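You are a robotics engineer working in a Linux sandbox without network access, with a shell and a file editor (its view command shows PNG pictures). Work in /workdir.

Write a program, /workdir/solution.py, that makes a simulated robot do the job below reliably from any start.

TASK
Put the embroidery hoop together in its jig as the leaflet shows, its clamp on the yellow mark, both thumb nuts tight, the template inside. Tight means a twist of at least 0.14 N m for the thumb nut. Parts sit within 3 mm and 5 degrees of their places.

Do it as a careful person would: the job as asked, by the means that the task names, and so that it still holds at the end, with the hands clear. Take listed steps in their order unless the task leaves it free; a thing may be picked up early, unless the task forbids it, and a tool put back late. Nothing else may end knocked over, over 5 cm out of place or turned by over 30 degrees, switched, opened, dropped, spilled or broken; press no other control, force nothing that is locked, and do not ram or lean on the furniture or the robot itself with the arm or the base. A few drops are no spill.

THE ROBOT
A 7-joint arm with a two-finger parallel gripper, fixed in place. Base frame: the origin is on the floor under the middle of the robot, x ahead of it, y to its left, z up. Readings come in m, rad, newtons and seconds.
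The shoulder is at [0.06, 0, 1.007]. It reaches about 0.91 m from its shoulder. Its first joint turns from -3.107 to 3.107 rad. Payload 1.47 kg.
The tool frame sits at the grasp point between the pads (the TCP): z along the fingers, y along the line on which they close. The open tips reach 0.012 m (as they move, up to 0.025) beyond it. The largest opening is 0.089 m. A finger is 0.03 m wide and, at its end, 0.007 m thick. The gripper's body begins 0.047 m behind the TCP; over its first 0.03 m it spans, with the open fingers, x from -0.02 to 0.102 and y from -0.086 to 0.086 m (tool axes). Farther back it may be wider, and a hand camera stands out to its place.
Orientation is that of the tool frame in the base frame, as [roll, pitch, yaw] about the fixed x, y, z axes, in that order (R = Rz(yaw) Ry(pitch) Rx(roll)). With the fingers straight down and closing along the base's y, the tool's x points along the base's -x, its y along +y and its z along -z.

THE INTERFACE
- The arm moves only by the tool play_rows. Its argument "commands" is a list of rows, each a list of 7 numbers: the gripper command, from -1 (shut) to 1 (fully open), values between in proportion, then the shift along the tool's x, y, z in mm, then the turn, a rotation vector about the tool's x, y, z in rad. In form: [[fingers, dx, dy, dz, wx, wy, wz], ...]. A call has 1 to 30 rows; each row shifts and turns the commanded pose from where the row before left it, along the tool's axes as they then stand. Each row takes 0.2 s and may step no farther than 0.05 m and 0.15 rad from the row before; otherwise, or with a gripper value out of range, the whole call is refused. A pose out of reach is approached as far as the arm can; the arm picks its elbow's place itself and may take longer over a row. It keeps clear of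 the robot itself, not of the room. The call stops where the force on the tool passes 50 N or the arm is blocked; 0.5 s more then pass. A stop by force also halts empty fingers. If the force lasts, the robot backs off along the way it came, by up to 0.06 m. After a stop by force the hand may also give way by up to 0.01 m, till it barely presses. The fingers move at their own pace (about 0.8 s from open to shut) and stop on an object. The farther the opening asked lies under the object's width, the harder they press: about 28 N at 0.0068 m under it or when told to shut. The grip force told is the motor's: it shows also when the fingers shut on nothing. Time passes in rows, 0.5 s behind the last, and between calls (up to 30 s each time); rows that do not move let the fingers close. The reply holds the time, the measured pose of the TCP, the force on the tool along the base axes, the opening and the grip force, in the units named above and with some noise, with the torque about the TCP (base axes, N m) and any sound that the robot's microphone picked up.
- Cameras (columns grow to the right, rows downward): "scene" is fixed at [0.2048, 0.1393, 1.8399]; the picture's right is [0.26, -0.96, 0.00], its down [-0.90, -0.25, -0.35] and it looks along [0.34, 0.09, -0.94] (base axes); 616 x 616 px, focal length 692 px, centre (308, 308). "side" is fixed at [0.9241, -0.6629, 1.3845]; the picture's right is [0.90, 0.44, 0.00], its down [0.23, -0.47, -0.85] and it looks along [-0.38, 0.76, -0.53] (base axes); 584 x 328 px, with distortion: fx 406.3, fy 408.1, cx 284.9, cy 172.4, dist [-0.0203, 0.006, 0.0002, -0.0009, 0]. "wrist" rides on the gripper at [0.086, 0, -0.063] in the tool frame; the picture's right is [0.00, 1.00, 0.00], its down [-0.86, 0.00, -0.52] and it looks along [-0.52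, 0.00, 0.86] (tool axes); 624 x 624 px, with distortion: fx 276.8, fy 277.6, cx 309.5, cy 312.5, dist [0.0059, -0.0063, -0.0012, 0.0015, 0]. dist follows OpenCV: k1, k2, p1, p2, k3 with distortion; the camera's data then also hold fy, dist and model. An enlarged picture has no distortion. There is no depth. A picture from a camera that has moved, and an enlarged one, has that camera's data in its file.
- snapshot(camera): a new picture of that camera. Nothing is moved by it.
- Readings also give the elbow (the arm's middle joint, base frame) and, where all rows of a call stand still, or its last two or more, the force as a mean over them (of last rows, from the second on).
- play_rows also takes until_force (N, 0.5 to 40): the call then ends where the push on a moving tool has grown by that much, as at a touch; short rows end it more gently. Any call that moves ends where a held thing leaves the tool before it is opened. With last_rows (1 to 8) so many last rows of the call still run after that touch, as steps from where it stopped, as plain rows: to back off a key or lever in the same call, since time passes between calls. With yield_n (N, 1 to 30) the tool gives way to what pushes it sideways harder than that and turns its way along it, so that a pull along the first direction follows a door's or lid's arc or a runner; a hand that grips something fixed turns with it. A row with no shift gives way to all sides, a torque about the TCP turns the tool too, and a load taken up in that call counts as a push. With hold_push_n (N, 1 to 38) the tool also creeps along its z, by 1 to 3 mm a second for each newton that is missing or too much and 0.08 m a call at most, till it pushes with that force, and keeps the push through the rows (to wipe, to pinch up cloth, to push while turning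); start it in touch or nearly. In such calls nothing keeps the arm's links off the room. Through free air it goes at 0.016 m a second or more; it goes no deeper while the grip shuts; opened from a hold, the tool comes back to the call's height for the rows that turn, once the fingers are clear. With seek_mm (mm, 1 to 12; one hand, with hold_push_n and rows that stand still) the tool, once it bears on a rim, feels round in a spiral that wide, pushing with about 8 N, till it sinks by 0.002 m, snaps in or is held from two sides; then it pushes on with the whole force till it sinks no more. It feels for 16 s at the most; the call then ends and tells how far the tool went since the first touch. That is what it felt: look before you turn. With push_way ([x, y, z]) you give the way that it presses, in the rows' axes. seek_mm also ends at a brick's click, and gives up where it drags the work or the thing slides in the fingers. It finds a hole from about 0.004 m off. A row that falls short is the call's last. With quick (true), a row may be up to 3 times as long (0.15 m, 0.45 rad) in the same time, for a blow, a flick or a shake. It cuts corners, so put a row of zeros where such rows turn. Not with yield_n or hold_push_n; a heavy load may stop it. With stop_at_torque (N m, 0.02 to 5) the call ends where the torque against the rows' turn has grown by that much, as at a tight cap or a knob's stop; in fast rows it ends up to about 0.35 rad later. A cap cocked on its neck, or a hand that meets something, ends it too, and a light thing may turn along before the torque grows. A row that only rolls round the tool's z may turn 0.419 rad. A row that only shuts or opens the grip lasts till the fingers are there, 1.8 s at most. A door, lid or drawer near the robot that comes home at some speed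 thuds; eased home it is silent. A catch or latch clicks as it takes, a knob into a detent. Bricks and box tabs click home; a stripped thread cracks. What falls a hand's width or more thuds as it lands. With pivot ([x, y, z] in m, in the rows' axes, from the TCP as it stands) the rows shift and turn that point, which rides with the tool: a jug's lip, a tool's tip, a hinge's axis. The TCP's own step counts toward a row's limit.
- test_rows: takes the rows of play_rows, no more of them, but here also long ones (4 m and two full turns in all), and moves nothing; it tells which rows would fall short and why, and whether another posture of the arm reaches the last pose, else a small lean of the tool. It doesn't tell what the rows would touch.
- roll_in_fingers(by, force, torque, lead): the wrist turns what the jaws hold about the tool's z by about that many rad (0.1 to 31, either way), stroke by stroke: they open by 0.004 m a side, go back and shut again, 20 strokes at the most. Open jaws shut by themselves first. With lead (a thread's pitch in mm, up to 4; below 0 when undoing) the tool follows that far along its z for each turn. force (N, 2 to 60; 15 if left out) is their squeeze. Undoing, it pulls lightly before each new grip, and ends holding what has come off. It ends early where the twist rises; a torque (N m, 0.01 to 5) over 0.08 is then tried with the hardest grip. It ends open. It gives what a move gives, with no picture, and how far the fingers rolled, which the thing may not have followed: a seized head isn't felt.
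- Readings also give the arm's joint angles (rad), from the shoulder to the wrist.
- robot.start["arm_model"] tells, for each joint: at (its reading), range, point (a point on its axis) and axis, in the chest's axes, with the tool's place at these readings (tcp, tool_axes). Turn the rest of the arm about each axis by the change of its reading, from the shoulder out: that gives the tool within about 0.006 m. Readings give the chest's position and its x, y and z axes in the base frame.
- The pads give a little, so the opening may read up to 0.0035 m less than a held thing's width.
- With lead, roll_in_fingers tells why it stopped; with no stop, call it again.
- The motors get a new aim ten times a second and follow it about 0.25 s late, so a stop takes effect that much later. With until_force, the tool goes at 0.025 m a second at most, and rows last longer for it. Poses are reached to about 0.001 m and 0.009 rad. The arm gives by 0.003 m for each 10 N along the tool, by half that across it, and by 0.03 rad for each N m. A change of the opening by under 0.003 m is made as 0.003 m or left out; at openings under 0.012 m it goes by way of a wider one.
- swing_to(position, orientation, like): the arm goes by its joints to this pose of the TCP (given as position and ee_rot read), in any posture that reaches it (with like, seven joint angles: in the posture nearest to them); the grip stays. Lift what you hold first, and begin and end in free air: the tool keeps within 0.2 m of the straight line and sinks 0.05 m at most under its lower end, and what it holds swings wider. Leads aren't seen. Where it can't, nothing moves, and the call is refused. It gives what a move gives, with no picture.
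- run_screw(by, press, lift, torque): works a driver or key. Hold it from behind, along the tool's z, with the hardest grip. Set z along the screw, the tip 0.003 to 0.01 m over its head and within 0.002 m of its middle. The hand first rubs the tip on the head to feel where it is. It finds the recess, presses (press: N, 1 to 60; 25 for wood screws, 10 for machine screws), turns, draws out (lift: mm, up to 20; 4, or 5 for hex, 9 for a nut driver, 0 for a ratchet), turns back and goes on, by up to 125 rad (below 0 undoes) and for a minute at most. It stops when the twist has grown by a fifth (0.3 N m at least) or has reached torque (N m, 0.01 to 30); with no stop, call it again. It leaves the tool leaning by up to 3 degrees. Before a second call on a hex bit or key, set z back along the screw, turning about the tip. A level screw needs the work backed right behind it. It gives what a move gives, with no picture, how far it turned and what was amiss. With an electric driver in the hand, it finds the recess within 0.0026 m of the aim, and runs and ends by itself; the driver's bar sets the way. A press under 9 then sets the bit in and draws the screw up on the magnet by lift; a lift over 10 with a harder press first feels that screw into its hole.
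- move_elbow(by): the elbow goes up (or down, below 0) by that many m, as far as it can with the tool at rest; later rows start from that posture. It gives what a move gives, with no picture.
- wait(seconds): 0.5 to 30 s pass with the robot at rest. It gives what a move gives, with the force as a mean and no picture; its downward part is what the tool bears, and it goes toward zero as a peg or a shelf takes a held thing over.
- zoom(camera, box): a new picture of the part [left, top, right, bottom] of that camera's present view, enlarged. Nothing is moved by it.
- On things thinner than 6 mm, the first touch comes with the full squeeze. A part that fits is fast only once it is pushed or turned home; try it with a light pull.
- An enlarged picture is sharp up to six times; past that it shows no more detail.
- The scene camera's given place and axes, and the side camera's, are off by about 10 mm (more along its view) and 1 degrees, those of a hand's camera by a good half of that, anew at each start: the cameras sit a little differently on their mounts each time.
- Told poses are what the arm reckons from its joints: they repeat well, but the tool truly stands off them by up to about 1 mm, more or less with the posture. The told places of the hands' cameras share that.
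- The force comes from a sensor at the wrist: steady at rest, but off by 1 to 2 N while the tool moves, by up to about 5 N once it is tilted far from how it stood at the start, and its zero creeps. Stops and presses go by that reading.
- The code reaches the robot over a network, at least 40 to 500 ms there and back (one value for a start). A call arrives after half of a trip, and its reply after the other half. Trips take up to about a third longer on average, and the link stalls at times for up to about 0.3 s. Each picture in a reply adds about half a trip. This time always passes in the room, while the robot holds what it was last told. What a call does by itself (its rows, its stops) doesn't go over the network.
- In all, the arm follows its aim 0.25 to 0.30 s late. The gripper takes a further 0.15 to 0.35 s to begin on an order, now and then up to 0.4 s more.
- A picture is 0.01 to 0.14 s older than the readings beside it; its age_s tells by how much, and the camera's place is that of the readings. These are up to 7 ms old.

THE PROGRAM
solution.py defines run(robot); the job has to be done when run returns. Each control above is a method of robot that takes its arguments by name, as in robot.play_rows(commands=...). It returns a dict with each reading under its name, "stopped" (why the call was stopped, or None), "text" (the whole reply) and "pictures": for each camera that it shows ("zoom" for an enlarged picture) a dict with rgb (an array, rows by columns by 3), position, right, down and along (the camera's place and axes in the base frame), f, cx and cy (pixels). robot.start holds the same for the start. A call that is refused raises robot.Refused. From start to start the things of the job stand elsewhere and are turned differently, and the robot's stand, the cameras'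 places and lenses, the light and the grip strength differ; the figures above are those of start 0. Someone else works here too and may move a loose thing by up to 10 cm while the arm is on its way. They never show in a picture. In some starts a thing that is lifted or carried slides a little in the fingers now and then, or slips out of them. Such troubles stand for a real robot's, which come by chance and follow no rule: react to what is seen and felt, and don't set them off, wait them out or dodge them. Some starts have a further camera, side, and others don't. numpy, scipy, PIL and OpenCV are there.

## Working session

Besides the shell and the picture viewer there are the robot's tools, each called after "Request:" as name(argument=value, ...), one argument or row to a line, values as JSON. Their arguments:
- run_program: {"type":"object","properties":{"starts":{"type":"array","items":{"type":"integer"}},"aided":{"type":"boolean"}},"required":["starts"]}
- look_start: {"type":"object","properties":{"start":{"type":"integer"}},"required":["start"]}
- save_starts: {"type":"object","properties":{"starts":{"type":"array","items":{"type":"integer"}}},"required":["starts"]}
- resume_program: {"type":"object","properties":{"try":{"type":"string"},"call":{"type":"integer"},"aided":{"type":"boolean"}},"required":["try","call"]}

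Start 0 reads:
time: 0.0
position: [0.3803, -0.0933, 1.0822]
ee_rot: [3.141, 0.0, -3.141]
contact_force: [0.2, 0.1, 0.1]
moment: [-0.01, 0.02, 0.0]
width: 0.0888
grasp_force: 0.1
joint angles: [-1.587, -0.897, 0.796, 2.124, 0.599, 1.709, 2.217]
elbow: [0.1011, 0.2052, 1.2181]
chest position: [-0.0001, 0.0001, 1.0069]
chest axes: [[1.0, -0.0002, 0.0], [0.0002, 1.0, 0.0], [0.0, 0.0, 1.0]]
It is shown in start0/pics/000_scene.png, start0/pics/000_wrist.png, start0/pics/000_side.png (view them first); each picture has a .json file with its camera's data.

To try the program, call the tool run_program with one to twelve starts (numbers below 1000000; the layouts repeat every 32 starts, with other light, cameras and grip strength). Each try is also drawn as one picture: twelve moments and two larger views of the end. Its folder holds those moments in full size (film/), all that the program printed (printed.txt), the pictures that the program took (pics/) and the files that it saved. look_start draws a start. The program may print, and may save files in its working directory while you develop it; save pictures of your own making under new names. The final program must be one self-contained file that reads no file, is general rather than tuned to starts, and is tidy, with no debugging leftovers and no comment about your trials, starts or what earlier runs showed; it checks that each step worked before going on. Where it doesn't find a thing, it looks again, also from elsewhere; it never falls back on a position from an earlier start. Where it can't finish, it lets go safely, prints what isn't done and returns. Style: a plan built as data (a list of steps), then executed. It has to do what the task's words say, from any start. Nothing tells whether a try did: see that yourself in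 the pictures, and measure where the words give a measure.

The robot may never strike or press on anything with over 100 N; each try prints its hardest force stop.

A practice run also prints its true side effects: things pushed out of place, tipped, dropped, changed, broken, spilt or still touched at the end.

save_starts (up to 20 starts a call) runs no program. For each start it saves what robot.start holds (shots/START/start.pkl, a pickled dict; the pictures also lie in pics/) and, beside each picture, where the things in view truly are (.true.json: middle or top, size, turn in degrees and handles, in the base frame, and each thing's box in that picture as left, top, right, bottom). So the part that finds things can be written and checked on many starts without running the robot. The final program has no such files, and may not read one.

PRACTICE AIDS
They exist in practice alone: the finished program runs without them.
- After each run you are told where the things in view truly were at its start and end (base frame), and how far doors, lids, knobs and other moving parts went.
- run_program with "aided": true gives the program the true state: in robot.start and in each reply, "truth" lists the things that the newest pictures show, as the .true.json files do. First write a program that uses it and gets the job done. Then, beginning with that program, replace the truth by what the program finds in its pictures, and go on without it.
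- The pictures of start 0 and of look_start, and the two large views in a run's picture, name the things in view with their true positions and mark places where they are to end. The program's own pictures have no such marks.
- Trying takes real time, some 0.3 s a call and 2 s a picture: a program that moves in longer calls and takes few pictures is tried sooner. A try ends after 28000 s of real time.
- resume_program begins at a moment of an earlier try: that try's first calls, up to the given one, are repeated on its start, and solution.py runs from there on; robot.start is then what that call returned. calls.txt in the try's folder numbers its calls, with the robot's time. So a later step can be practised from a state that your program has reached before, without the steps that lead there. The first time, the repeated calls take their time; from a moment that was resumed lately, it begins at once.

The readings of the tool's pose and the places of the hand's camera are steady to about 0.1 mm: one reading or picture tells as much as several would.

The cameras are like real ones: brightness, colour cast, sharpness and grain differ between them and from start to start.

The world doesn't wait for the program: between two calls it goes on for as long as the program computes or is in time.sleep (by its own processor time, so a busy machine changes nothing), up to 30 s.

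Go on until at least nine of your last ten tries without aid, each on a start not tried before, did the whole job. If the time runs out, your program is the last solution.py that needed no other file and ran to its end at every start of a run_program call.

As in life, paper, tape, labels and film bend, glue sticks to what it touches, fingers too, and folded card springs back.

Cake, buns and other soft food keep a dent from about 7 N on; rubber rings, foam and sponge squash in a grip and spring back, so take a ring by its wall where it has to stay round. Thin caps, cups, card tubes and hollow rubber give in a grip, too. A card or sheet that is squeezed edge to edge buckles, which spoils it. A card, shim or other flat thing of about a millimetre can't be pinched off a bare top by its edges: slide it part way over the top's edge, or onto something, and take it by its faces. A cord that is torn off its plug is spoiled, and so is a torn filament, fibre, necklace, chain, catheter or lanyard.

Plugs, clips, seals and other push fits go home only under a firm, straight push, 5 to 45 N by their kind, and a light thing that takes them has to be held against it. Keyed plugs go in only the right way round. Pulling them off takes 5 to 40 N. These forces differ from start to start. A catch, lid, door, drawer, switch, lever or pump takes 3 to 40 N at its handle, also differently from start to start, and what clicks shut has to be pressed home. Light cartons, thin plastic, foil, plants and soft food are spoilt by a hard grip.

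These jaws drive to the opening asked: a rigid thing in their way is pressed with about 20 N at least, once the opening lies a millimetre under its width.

```bash
cd /workdir; ls -laR . | head -60; cat start0/pics/*.json; nproc; free -g; python3 -c "import cv2, scipy, numpy; print(cv2.__version__, scipy.__version__, numpy.__version__)"
```

```text
.:
total 16
drwxr-xr-x  4 agent agent 4096 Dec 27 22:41 .
drwxr-xr-x 22 root  root  4096 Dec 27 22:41 ..
drwxr-xr-x  2 agent agent 4096 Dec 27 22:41 pics
drwxr-xr-x  3 agent agent 4096 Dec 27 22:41 start0

./pics:
total 8
drwxr-xr-x 2 agent agent 4096 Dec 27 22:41 .
drwxr-xr-x 4 agent agent 4096 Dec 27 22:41 ..

./start0:
total 12
drwxr-xr-x 3 agent agent 4096 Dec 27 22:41 .
drwxr-xr-x 4 agent agent 4096 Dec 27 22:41 ..
drwxr-xr-x 2 agent agent 4096 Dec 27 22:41 pics

./start0/pics:
total 1324
drwxr-xr-x 2 agent agent   4096 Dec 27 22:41 .
drwxr-xr-x 3 agent agent   4096 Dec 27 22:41 ..
-rw-r--r-- 1 agent agent    195 Jan  1  1970 000_scene.json
-rw-r--r-- 1 agent agent 568303 Jan  1  1970 000_scene.png
-rw-r--r-- 1 agent agent    273 Jan  1  1970 000_side.json
-rw-r--r-- 1 agent agent 283531 Jan  1  1970 000_side.png
-rw-r--r-- 1 agent agent    273 Jan  1  1970 000_wrist.json
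-rw-r--r-- 1 agent agent 477710 Jan  1  1970 000_wrist.png
{"position": [0.2048, 0.1393, 1.8399], "right": [0.2648, -0.9643, 0.0], "down": [-0.903, -0.248, -0.351], "along": [0.3384, 0.0929, -0.9364], "f": 692.3, "cx": 308.0, "cy": 308.0, "age_s": 0.064}{"position": [0.9241, -0.6629, 1.3845], "right": [0.897, 0.4421, 0.0], "down": [0.2336, -0.474, -0.849], "along": [-0.3753, 0.7615, -0.5284], "f": 406.3, "cx": 284.9, "cy": 172.4, "fy": 408.1, "dist": [-0.0203, 0.006, 0.0002, -0.0009, 0], "model": "radial", "age_s": 0.084}{"position": [0.2947, -0.0921, 1.1441], "right": [0.0, 1.0, -0.0002], "down": [0.8558, 0.0001, 0.5173], "along": [0.5173, -0.0003, -0.8558], "f": 276.8, "cx": 309.5, "cy": 312.5, "fy": 277.6, "dist": [0.0059, -0.0063, -0.0012, 0.0015, 0], "model": "radial", "age_s": 0.018}2
               total        used        free      shared  buff/cache   available
Mem:               3           0           3           0           0           3
Swap:              0           0           0
4.12.0 1.16.1 2.3.5
```

View /workdir/start0/pics/000_scene.png

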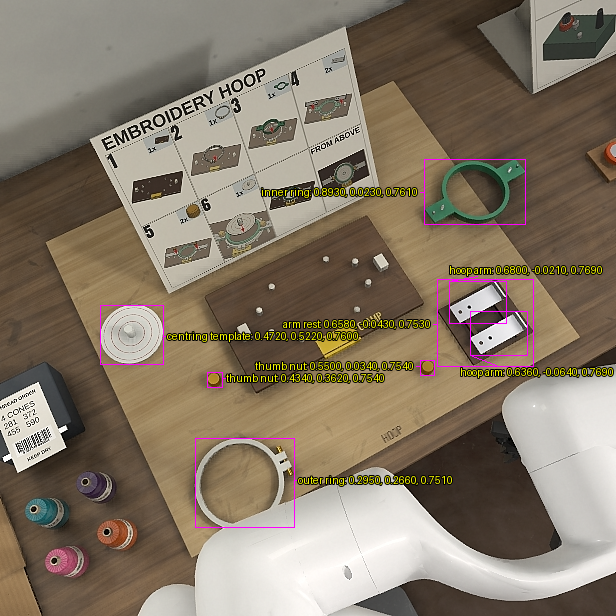

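View /workdir/start0/pics/000_wrist.png

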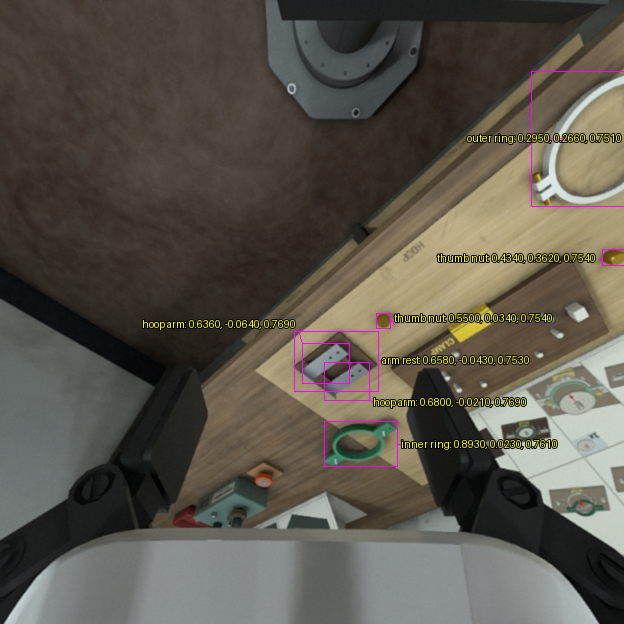

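View /workdir/start0/pics/000_side.png

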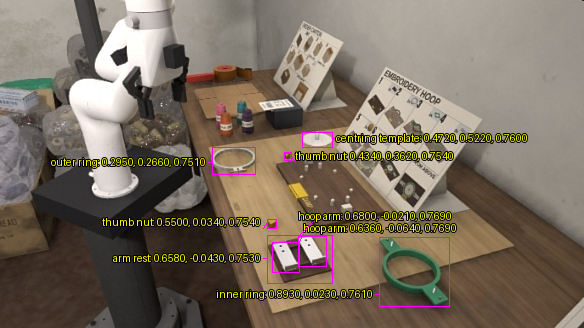

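```bash
cd /workdir; cat > solution.py <<'EOF'
import pickle
from PIL import Image
def run(robot):
    print({k:(v if k!='pictures' else list(v)) for k,v in robot.start.items()})
    for i,(cam,box) in enumerate([("scene",[80,20,390,300]),("scene",[90,100,240,250]),("scene",[200,50,350,200]),("scene",[130,170,280,320]),("scene",[250,110,400,260]),("scene",[190,200,440,410]),("scene",[420,130,540,250]),("scene",[420,265,540,385]),("scene",[185,425,305,545]),("scene",[80,285,230,400]),("side",[340,60,490,220]),("side",[260,140,380,240]),("side",[250,210,350,300]),("side",[365,220,465,320]),("side",[195,120,345,190])]):
        r=robot.zoom(camera=cam,box=box)
        p=r["pictures"]["zoom"]
        print(i,p["rgb"].shape,{k:v for k,v in p.items() if k!='rgb'})
EOF
```

```text
(no output)
```

Request:
run_program(
  starts=[0],
  aided=true,
)

```text
start 0: the program ran to its end; ended at 4 s after 15 calls; force stops 0; side effects: none; picture: runs/001_start0/film.png
truly, at the start (base frame, m): outer ring middle [0.295, 0.266, 0.751], turned 42.0 degrees; inner ring middle [0.893, 0.023, 0.761], turned 137.0 degrees; hoop arm middle [0.636, -0.064, 0.769], turned -45.0 degrees; hoop arm middle [0.68, -0.021, 0.769], turned -45.0 degrees; centring template middle [0.472, 0.522, 0.76], turned 153.0 degrees; thumb nut middle [0.55, 0.034, 0.754], turned 116.0 degrees; thumb nut middle [0.434, 0.362, 0.754], turned 17.0 degrees; arm rest middle [0.658, -0.043, 0.753], turned -45.0 degrees
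truly, at the end (base frame, m): outer ring middle [0.295, 0.266, 0.751], turned 42.0 degrees; inner ring middle [0.893, 0.023, 0.761], turned 137.0 degrees; hoop arm middle [0.636, -0.064, 0.769], turned -45.0 degrees; hoop arm middle [0.68, -0.021, 0.769], turned -45.0 degrees; centring template middle [0.472, 0.522, 0.76], turned 153.0 degrees; thumb nut middle [0.55, 0.034, 0.754], turned 116.0 degrees; thumb nut middle [0.434, 0.362, 0.754], turned 17.0 degrees; arm rest middle [0.658, -0.043, 0.753], turned -45.0 degrees
(616, 616, 3) {'position': array([0.2048, 0.1393, 1.8399]), 'right': array([ 0.2648, -0.9643,  0.    ]), 'down': array([-0.903, -0.248, -0.351]), 'along': array([ 0.3384,  0.0929, -0.9364]), 'f': 1705.9, 'cx': 290.8, 'cy': 315.4, 'age_s': 0.092}
6 (616, 616, 3) {'position': array([0.2048, 0.1393, 1.8399]), 'right': array([ 0.2648, -0.9643,  0.    ]), 'down': array([-0.903, -0.248, -0.351]), 'along': array([ 0.3384,  0.0929, -0.9364]), 'f': 3554.0, 'cx': -574.9, 'cy': 913.7, 'age_s': 0.086}
7 (616, 616, 3) {'position': array([0.2048, 0.1393, 1.8399]), 'right': array([ 0.2648, -0.9643,  0.    ]), 'down': array([-0.903, -0.248, -0.351]), 'along': array([ 0.3384,  0.0929, -0.9364]), 'f': 3554.0, 'cx': -574.9, 'cy': 220.7, 'age_s': 0.041}
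8 (616, 616, 3) {'position': array([0.2048, 0.1393, 1.8399]), 'right': array([ 0.2648, -0.9643,  0.    ]), 'down': array([-0.903, -0.248, -0.351]), 'along': array([ 0.3384,  0.0929, -0.9364]), 'f': 3554.0, 'cx': 631.4, 'cy': -600.6, 'age_s': 0.081}
9 (616, 616, 3) {'position': array([0.2048, 0.1393, 1.8399]), 'right': array([ 0.2648, -0.9643,  0.    ]), 'down': array([-0.903, -0.248, -0.351]), 'along': array([ 0.3384,  0.0929, -0.9364]), 'f': 2843.2, 'cx': 936.3, 'cy': 166.3, 'age_s': 0.046}
10 (327, 584, 3) {'position': array([ 0.9241, -0.6629,  1.3845]), 'right': array([0.897 , 0.4421, 0.    ]), 'down': array([ 0.2336, -0.474 , -0.849 ]), 'along': array([-0.3753,  0.7615, -0.5284]), 'f': 829.0, 'cx': 24.7, 'cy': 229.9, 'age_s': 0.04}
11 (327, 584, 3) {'position': array([ 0.9241, -0.6629,  1.3845]), 'right': array([0.897 , 0.4421, 0.    ]), 'down': array([ 0.2336, -0.474 , -0.849 ]), 'along': array([-0.3753,  0.7615, -0.5284]), 'f': 1332.8, 'cx': 176.4, 'cy': 106.0, 'age_s': 0.061}
12 (327, 584, 3) {'position': array([ 0.9241, -0.6629,  1.3845]), 'right': array([0.897 , 0.4421, 0.    ]), 'down': array([ 0.2336, -0.474 , -0.849 ]), 'along': array([-0.3753,  0.7615, -0.5284]), 'f': 1479.5, 'cx': 236.5, 'cy': -136.4, 'age_s': 0.045}
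13 (327, 584, 3) {'position': array([ 0.9241, -0.6629,  1.3845]), 'right': array([0.897 , 0.4421, 0.    ]), 'down': array([ 0.2336, -0.474 , -0.849 ]), 'along': array([-0.3753,  0.7615, -0.5284]), 'f': 1323.7, 'cx': -134.3, 'cy': -154.6, 'age_s': 0.076}
14 (327, 584, 3) {'position': array([ 0.9241, -0.6629,  1.3845]), 'right': array([0.897 , 0.4421, 0.    ]), 'down': array([ 0.2336, -0.474 , -0.849 ]), 'along': array([-0.3753,  0.7615, -0.5284]), 'f': 1580.0, 'cx': 349.7, 'cy': 230.9, 'age_s': 0.05}
```

Request:
save_starts(
  starts=[0,1,2,3,4,5,6,7,8,9,10,11,12,13,14,15],
)

```text
shots/0: start.pkl, pics/000_scene.true.json, pics/000_wrist.true.json, pics/000_side.true.json
shots/1: start.pkl, pics/000_scene.true.json, pics/000_wrist.true.json, pics/000_side.true.json
shots/2: start.pkl, pics/000_scene.true.json, pics/000_wrist.true.json, pics/000_side.true.json
shots/3: start.pkl, pics/000_scene.true.json, pics/000_wrist.true.json, pics/000_side.true.json
shots/4: start.pkl, pics/000_scene.true.json, pics/000_wrist.true.json, pics/000_side.true.json
shots/5: start.pkl, pics/000_scene.true.json, pics/000_wrist.true.json, pics/000_side.true.json
shots/6: start.pkl, pics/000_scene.true.json, pics/000_wrist.true.json, pics/000_side.true.json
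shots/7: start.pkl, pics/000_scene.true.json, pics/000_wrist.true.json, pics/000_side.true.json
shots/8: start.pkl, pics/000_scene.true.json, pics/000_wrist.true.json, pics/000_side.true.json
shots/9: start.pkl, pics/000_scene.true.json, pics/000_wrist.true.json, pics/000_side.true.json
shots/10: start.pkl, pics/000_scene.true.json, pics/000_wrist.true.json, pics/000_side.true.json
shots/11: start.pkl, pics/000_scene.true.json, pics/000_wrist.true.json, pics/000_side.true.json
shots/12: start.pkl, pics/000_scene.true.json, pics/000_wrist.true.json, pics/000_side.true.json
shots/13: start.pkl, pics/000_scene.true.json, pics/000_wrist.true.json, pics/000_side.true.json
shots/14: start.pkl, pics/000_scene.true.json, pics/000_wrist.true.json, pics/000_side.true.json
shots/15: start.pkl, pics/000_scene.true.json, pics/000_wrist.true.json, pics/000_side.true.json
```

```bash
cd /workdir; find runs shots/0 shots/1 -type f | head -80; cat runs/001_start0/printed.txt | head -c 6000; echo; cat shots/0/pics/000_scene.true.json
```

```text
runs/001_start0/film/01_0s.png
runs/001_start0/film/07_4s.png
runs/001_start0/film/03_0s.png
runs/001_start0/film/11_4s.png
runs/001_start0/film/09_4s.png
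runs/001_start0/film/02_0s.png
runs/001_start0/film/08_4s.png
runs/001_start0/film/00_0s.png
runs/001_start0/film/10_4s.png
runs/001_start0/film/04_0s.png
runs/001_start0/film/05_0s.png
runs/001_start0/film/06_4s.png
runs/001_start0/calls.txt
runs/001_start0/solution.py
runs/001_start0/printed.txt
runs/001_start0/pics/011_zoom.png
runs/001_start0/pics/007_zoom.json
runs/001_start0/pics/012_zoom.json
runs/001_start0/pics/004_zoom.png
runs/001_start0/pics/013_zoom.json
runs/001_start0/pics/008_zoom.png
runs/001_start0/pics/000_scene.png
runs/001_start0/pics/003_zoom.json
runs/001_start0/pics/005_zoom.png
runs/001_start0/pics/015_zoom.json
runs/001_start0/pics/002_zoom.json
runs/001_start0/pics/000_wrist.json
runs/001_start0/pics/000_scene.json
runs/001_start0/pics/012_zoom.png
runs/001_start0/pics/011_zoom.json
runs/001_start0/pics/007_zoom.png
runs/001_start0/pics/010_zoom.json
runs/001_start0/pics/014_zoom.json
runs/001_start0/pics/008_zoom.json
runs/001_start0/pics/009_zoom.png
runs/001_start0/pics/014_zoom.png
runs/001_start0/pics/000_wrist.png
runs/001_start0/pics/001_zoom.png
runs/001_start0/pics/001_zoom.json
runs/001_start0/pics/006_zoom.json
runs/001_start0/pics/006_zoom.png
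runs/001_start0/pics/004_zoom.json
runs/001_start0/pics/000_side.json
runs/001_start0/pics/010_zoom.png
runs/001_start0/pics/013_zoom.png
runs/001_start0/pics/003_zoom.png
runs/001_start0/pics/009_zoom.json
runs/001_start0/pics/002_zoom.png
runs/001_start0/pics/005_zoom.json
runs/001_start0/pics/015_zoom.png
runs/001_start0/pics/000_side.png
runs/001_start0/film.png
shots/0/start.pkl
shots/0/pics/000_wrist.true.json
shots/0/pics/000_scene.png
shots/0/pics/000_side.true.json
shots/0/pics/000_wrist.json
shots/0/pics/000_scene.json
shots/0/pics/000_scene.true.json
shots/0/pics/000_wrist.png
shots/0/pics/000_side.json
shots/0/pics/000_side.png
shots/1/start.pkl
shots/1/pics/000_wrist.true.json
shots/1/pics/000_scene.png
shots/1/pics/000_side.true.json
shots/1/pics/000_wrist.json
shots/1/pics/000_scene.json
shots/1/pics/000_scene.true.json
shots/1/pics/000_wrist.png
shots/1/pics/000_side.json
shots/1/pics/000_side.png
{'stopped': None, 'text': 'time: 0.0\nposition: [0.3803, -0.0933, 1.0822]\nee_rot: [3.141, 0.0, -3.141]\ncontact_force: [0.2, 0.1, 0.1]\nmoment: [-0.01, 0.02, 0.0]\nwidth: 0.0888\ngrasp_force: 0.1\njoint angles: [-1.587, -0.897, 0.796, 2.124, 0.599, 1.709, 2.217]\nelbow: [0.1011, 0.2052, 1.2181]\nchest position: [-0.0001, 0.0001, 1.0069]\nchest axes: [[1.0, -0.0002, 0.0], [0.0002, 1.0, 0.0], [0.0, 0.0, 1.0]]', 'time': 0.0, 'position': [0.3803, -0.0933, 1.0822], 'ee_rot': [3.141, 0.0, -3.141], 'contact_force': [0.2, 0.1, 0.1], 'moment': [-0.01, 0.02, 0.0], 'width': 0.0888, 'grasp_force': 0.1, 'joint angles': [-1.587, -0.897, 0.796, 2.124, 0.599, 1.709, 2.217], 'elbow': [0.1011, 0.2052, 1.2181], 'chest position': [-0.0001, 0.0001, 1.0069], 'chest axes': [[1.0, -0.0002, 0.0], [0.0002, 1.0, 0.0], [0.0, 0.0, 1.0]], 'truth': [{'name': 'outer ring', 'centre': [0.295, 0.266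, 0.751], 'size': [0.137, 0.152, 0.011], 'yaw': 42.0, 'tilt': 0, 'foot_top_z': [0.746, 0.757]}, {'name': 'inner ring', 'centre': [0.893, 0.023, 0.761], 'size': [0.2, 0.12, 0.03], 'yaw': 137.0, 'tilt': 0, 'foot_top_z': [0.746, 0.775]}, {'name': 'hoop arm', 'centre': [0.636, -0.064, 0.769], 'size': [0.088, 0.032, 0.016], 'yaw': -45.0, 'tilt': 0, 'foot_top_z': [0.761, 0.777]}, {'name': 'hoop arm', 'centre': [0.68, -0.021, 0.769], 'size': [0.088, 0.032, 0.016], 'yaw': -45.0, 'tilt': 0, 'foot_top_z': [0.761, 0.777]}, {'name': 'centring template', 'centre': [0.472, 0.522, 0.76], 'size': [0.104, 0.104, 0.028], 'yaw': 153.0, 'tilt': 0, 'foot_top_z': [0.746, 0.774]}, {'name': 'thumb nut', 'centre': [0.55, 0.034, 0.754], 'size': [0.022, 0.021, 0.016], 'yaw': 116.0, 'tilt': 0, 'foot_top_z': [0.746, 0.762]}, {'name': 'thumb nut', 'centre': [0.434, 0.362, 0.754], 'size': [0.022, 0.021, 0.016], 'yaw': 17.0, 'tilt': 0, 'foot_top_z': [0.746, 0.762]}, {'name': 'arm rest', 'centre': [0.658, -0.043, 0.753], 'size': [0.12, 0.11, 0.015], 'yaw': -45.0, 'tilt': 0, 'foot_top_z': [0.746, 0.761]}], 'pictures': ['scene', 'wrist', 'side'], 'arm_model': {'at': [-1.58703, -0.8971, 0.79639, 2.12319, 0.59917, 1.7085, 2.21639], 'range': [[-3.05433, 3.05433], [-2.02458, 2.05949], [-3.05433, 3.05433], [-0.05236, 3.15905], [-3.05433, 3.05433], [-1.65806, 3.10669], [-3.05433, 3.05433]], 'point': [[0.06, 0.0, 0.0], [0.06, 0.0, 0.0], [0.0637, 0.229, 0.1828], [0.1009, 0.2054, 0.2115], [0.3345, -0.0322, 0.3221], [0.3345, -0.0322, 0.3221], [0.3802, -0.093, 0.2251]], 'axis': [[0.0, 0.0, 1.0], [0.9999, -0.0162, 0.0], [0.0127, 0.7814, 0.6239], [0.7065, 0.4346, -0.5586], [0.5957, -0.7913, 0.1378], [0.7989, 0.6014, 0.0], [0.0003, -0.0004, -1.0]], 'slides': [False, False, False, False, False, False, False], 'tcp': [0.3803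, -0.0931, 0.0753], 'tool_axes': [[-1.0, 0.0003, -0.0003], [0.0003, 1.0, -0.0004], [0.0003, -0.0004, -1.0]]}}
0 (616, 616, 3) {'position': array([0.2048, 0.1393, 1.8399]), 'right': array([ 0.2648, -0.9643,  0.    ]), 'down': array([-0.903, -0.248, -0.351]), 'along': array([ 0.3384,  0.0929, -0.9364]), 'f': 1375.7, 'cx': 453.1, 'cy': 602.1, 'age_s': 0.041}
1 (616, 616, 3) {'position': array([0.2048, 0.1393, 1.8399]), 'right': array([ 0.2648, -0.9643,  0.    ]), 'down': array([-0.903, -0.248, -0.351]), 'along': array([ 0.3384,  0.0929, -0.9364]), 'f': 2843.2, 'cx': 895.3, 'cy': 854.2, 'age_s': 0.092}
2 (616, 616, 3) {'position': array([0.2048, 0.1393, 1.8399]), 'right': array([ 0.2648, -0.9643,  0.    ]), 'down': array([-0.903, -0.248, -0.351]), 'along': array([ 0.3384,  0.0929, -0.9364]), 'f': 2843.2, 'cx': 443.5, 'cy': 1059.5, 'age_s': 0.076}
3 (616, 616, 3) {'position': array([0.2048, 0.1393, 1.8399]), 'right': array([ 0.2648, -0.9643,  0.    ]), 'down': array([-0.903, -0.248, -0.351]), 'along': array([ 0.3384,  0.0929, -0.9364]), 'f': 2843.2, 'cx': 731.0, 'cy': 566.7, 'age_s': 0.097}
4 (616, 616, 3) {'position': array([0.2048, 0.1393, 1.8399]), 'right': array([ 0.2648, -0.9643,  0.    ]), 'down': array([-0.903, -0.248, -0.351]), 'along': array([ 0.3384,  0.0929, -0.9364]), 'f': 2843.2, 'cx': 238.2, 'cy': 813.1, 'age_s': 0.061}
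5 (616, 616, 3) {'position': array([0.2048, 0.1393, 1.8399]), 'right': array([ 0.2648, -0.9643,  0.    ]), 'down': array([-0.903, -0.248, -0.351]), 'along': array([ 0.3384,  0.0929, -0.9364]), 'f': 1705.9, 'cx': 290.8, 'cy': 315.4, 'age_s': 0.092}
6 (616, 616, 3) {'position': array([0.2048, 0.1393, 1.8399]), 'right': array([ 0.2648, -0.9643,  0.    ]), 'down': array([-0.903, -0.248, -0.351]), 'along': array([ 0.3384,  0.0929, -0.9364]), 'f': 3554.0, 'cx': -574.9, 'cy': 913.7, 'age_s': 0.086}
7 (616, 616, 3) {'position': array([0.2048, 0.1393, 1.8399]), 'right': array([ 0.2648, -0.9643,  0.    ]), 'down': array([-0.903, -0.248, -0.351]), 'along': array([ 0.3384,  0.0929, -0.9364]), 'f': 3554.0, 'cx': -574.9, 'cy': 220.7, 'age_s': 0.041}
8 (616, 616, 3) {'position': array([0.2048, 0.1393, 1.8399]), 'right': array([ 0.2648, -0.9643,  0.    ]), 'down': array([-0.903, -0.248, -0.351]), 'along': array([ 0.3384,  0.0929, -0.9364]), 'f': 3554.0, 'cx': 631.4, 'cy': -600.6, 'age_s': 0.081}
9 (616, 616, 3) {'position': array([0.2048, 0.1393, 1.8399]), 'right': array([ 0.2648, -0.9643,  0.    ]), 'down': array([-0.903, -0.248, -0.351]), 'along': array([ 0.3384,  0.0929, -0.9364]), 'f': 2843.2, 'cx': 936.3, 'cy': 166.3, 'age_s': 0.046}
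10 (327, 584, 3) {'position': array([ 0.9241, -0.6629,  1.3845]), 'right': array([0.897 , 0.4421, 0.    ]), 'down': array([ 0.2336, -0.474 , -0.849 ]), 'along': array([-0.3753,  0.7615, -0.5284]), 'f': 829.0, 'cx': 24.7, 'cy': 229.9, 'age_s': 0.04}
11 (327, 584, 3) {'position': array([ 0.9241, -0.6629,  1.3845]), 'right': array([0.897 , 0.4421, 0.    ]), 'down': array([ 0.2336, -0.474 , -0.849 ]), 'along': array([-0.3753,  0.7615, -0.5284]), 'f': 1332.8, 'cx': 176.4, 'cy': 106.0, 'age_s': 0.061}
12 (327, 584, 3) {'position': array([ 0.9241, -0.6629,  1.3845]), 'right': array([0.897 , 0.4421, 0.    ]), 'down': array([ 0.2336, -0.474 , -0.849 ]), 'along': array([-0.3753,  0.7615, -0.5284]), 'f': 1479.5, 'cx': 236.5,
{"time_s": 0.0, "things": [{"name": "outer ring", "centre": [0.295, 0.266, 0.751], "size": [0.137, 0.152, 0.011], "yaw": 42.0, "tilt": 0, "foot_top_z": [0.746, 0.757], "box": [195, 438, 294, 527]}, {"name": "inner ring", "centre": [0.893, 0.023, 0.761], "size": [0.2, 0.12, 0.03], "yaw": 137.0, "tilt": 0, "foot_top_z": [0.746, 0.775], "box": [424, 159, 525, 224]}, {"name": "hoop arm", "centre": [0.636, -0.064, 0.769], "size": [0.088, 0.032, 0.016], "yaw": -45.0, "tilt": 0, "foot_top_z": [0.761, 0.777], "box": [470, 311, 527, 355]}, {"name": "hoop arm", "centre": [0.68, -0.021, 0.769], "size": [0.088, 0.032, 0.016], "yaw": -45.0, "tilt": 0, "foot_top_z": [0.761, 0.777], "box": [449, 281, 506, 323]}, {"name": "centring template", "centre": [0.472, 0.522, 0.76], "size": [0.104, 0.104, 0.028], "yaw": 153.0, "tilt": 0, "foot_top_z": [0.746, 0.774], "box": [100, 305, 163, 364]}, {"name": "thumb nut", "centre": [0.55, 0.034, 0.754], "size": [0.022, 0.021, 0.016], "yaw": 116.0, "tilt": 0, "foot_top_z": [0.746, 0.762], "box": [420, 360, 434, 375]}, {"name": "thumb nut",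 "centre": [0.434, 0.362, 0.754], "size": [0.022, 0.021, 0.016], "yaw": 17.0, "tilt": 0, "foot_top_z": [0.746, 0.762], "box": [207, 372, 222, 387]}, {"name": "arm rest", "centre": [0.658, -0.043, 0.753], "size": [0.12, 0.11, 0.015], "yaw": -45.0, "tilt": 0, "foot_top_z": [0.746, 0.761], "box": [437, 279, 533, 366]}]}
```

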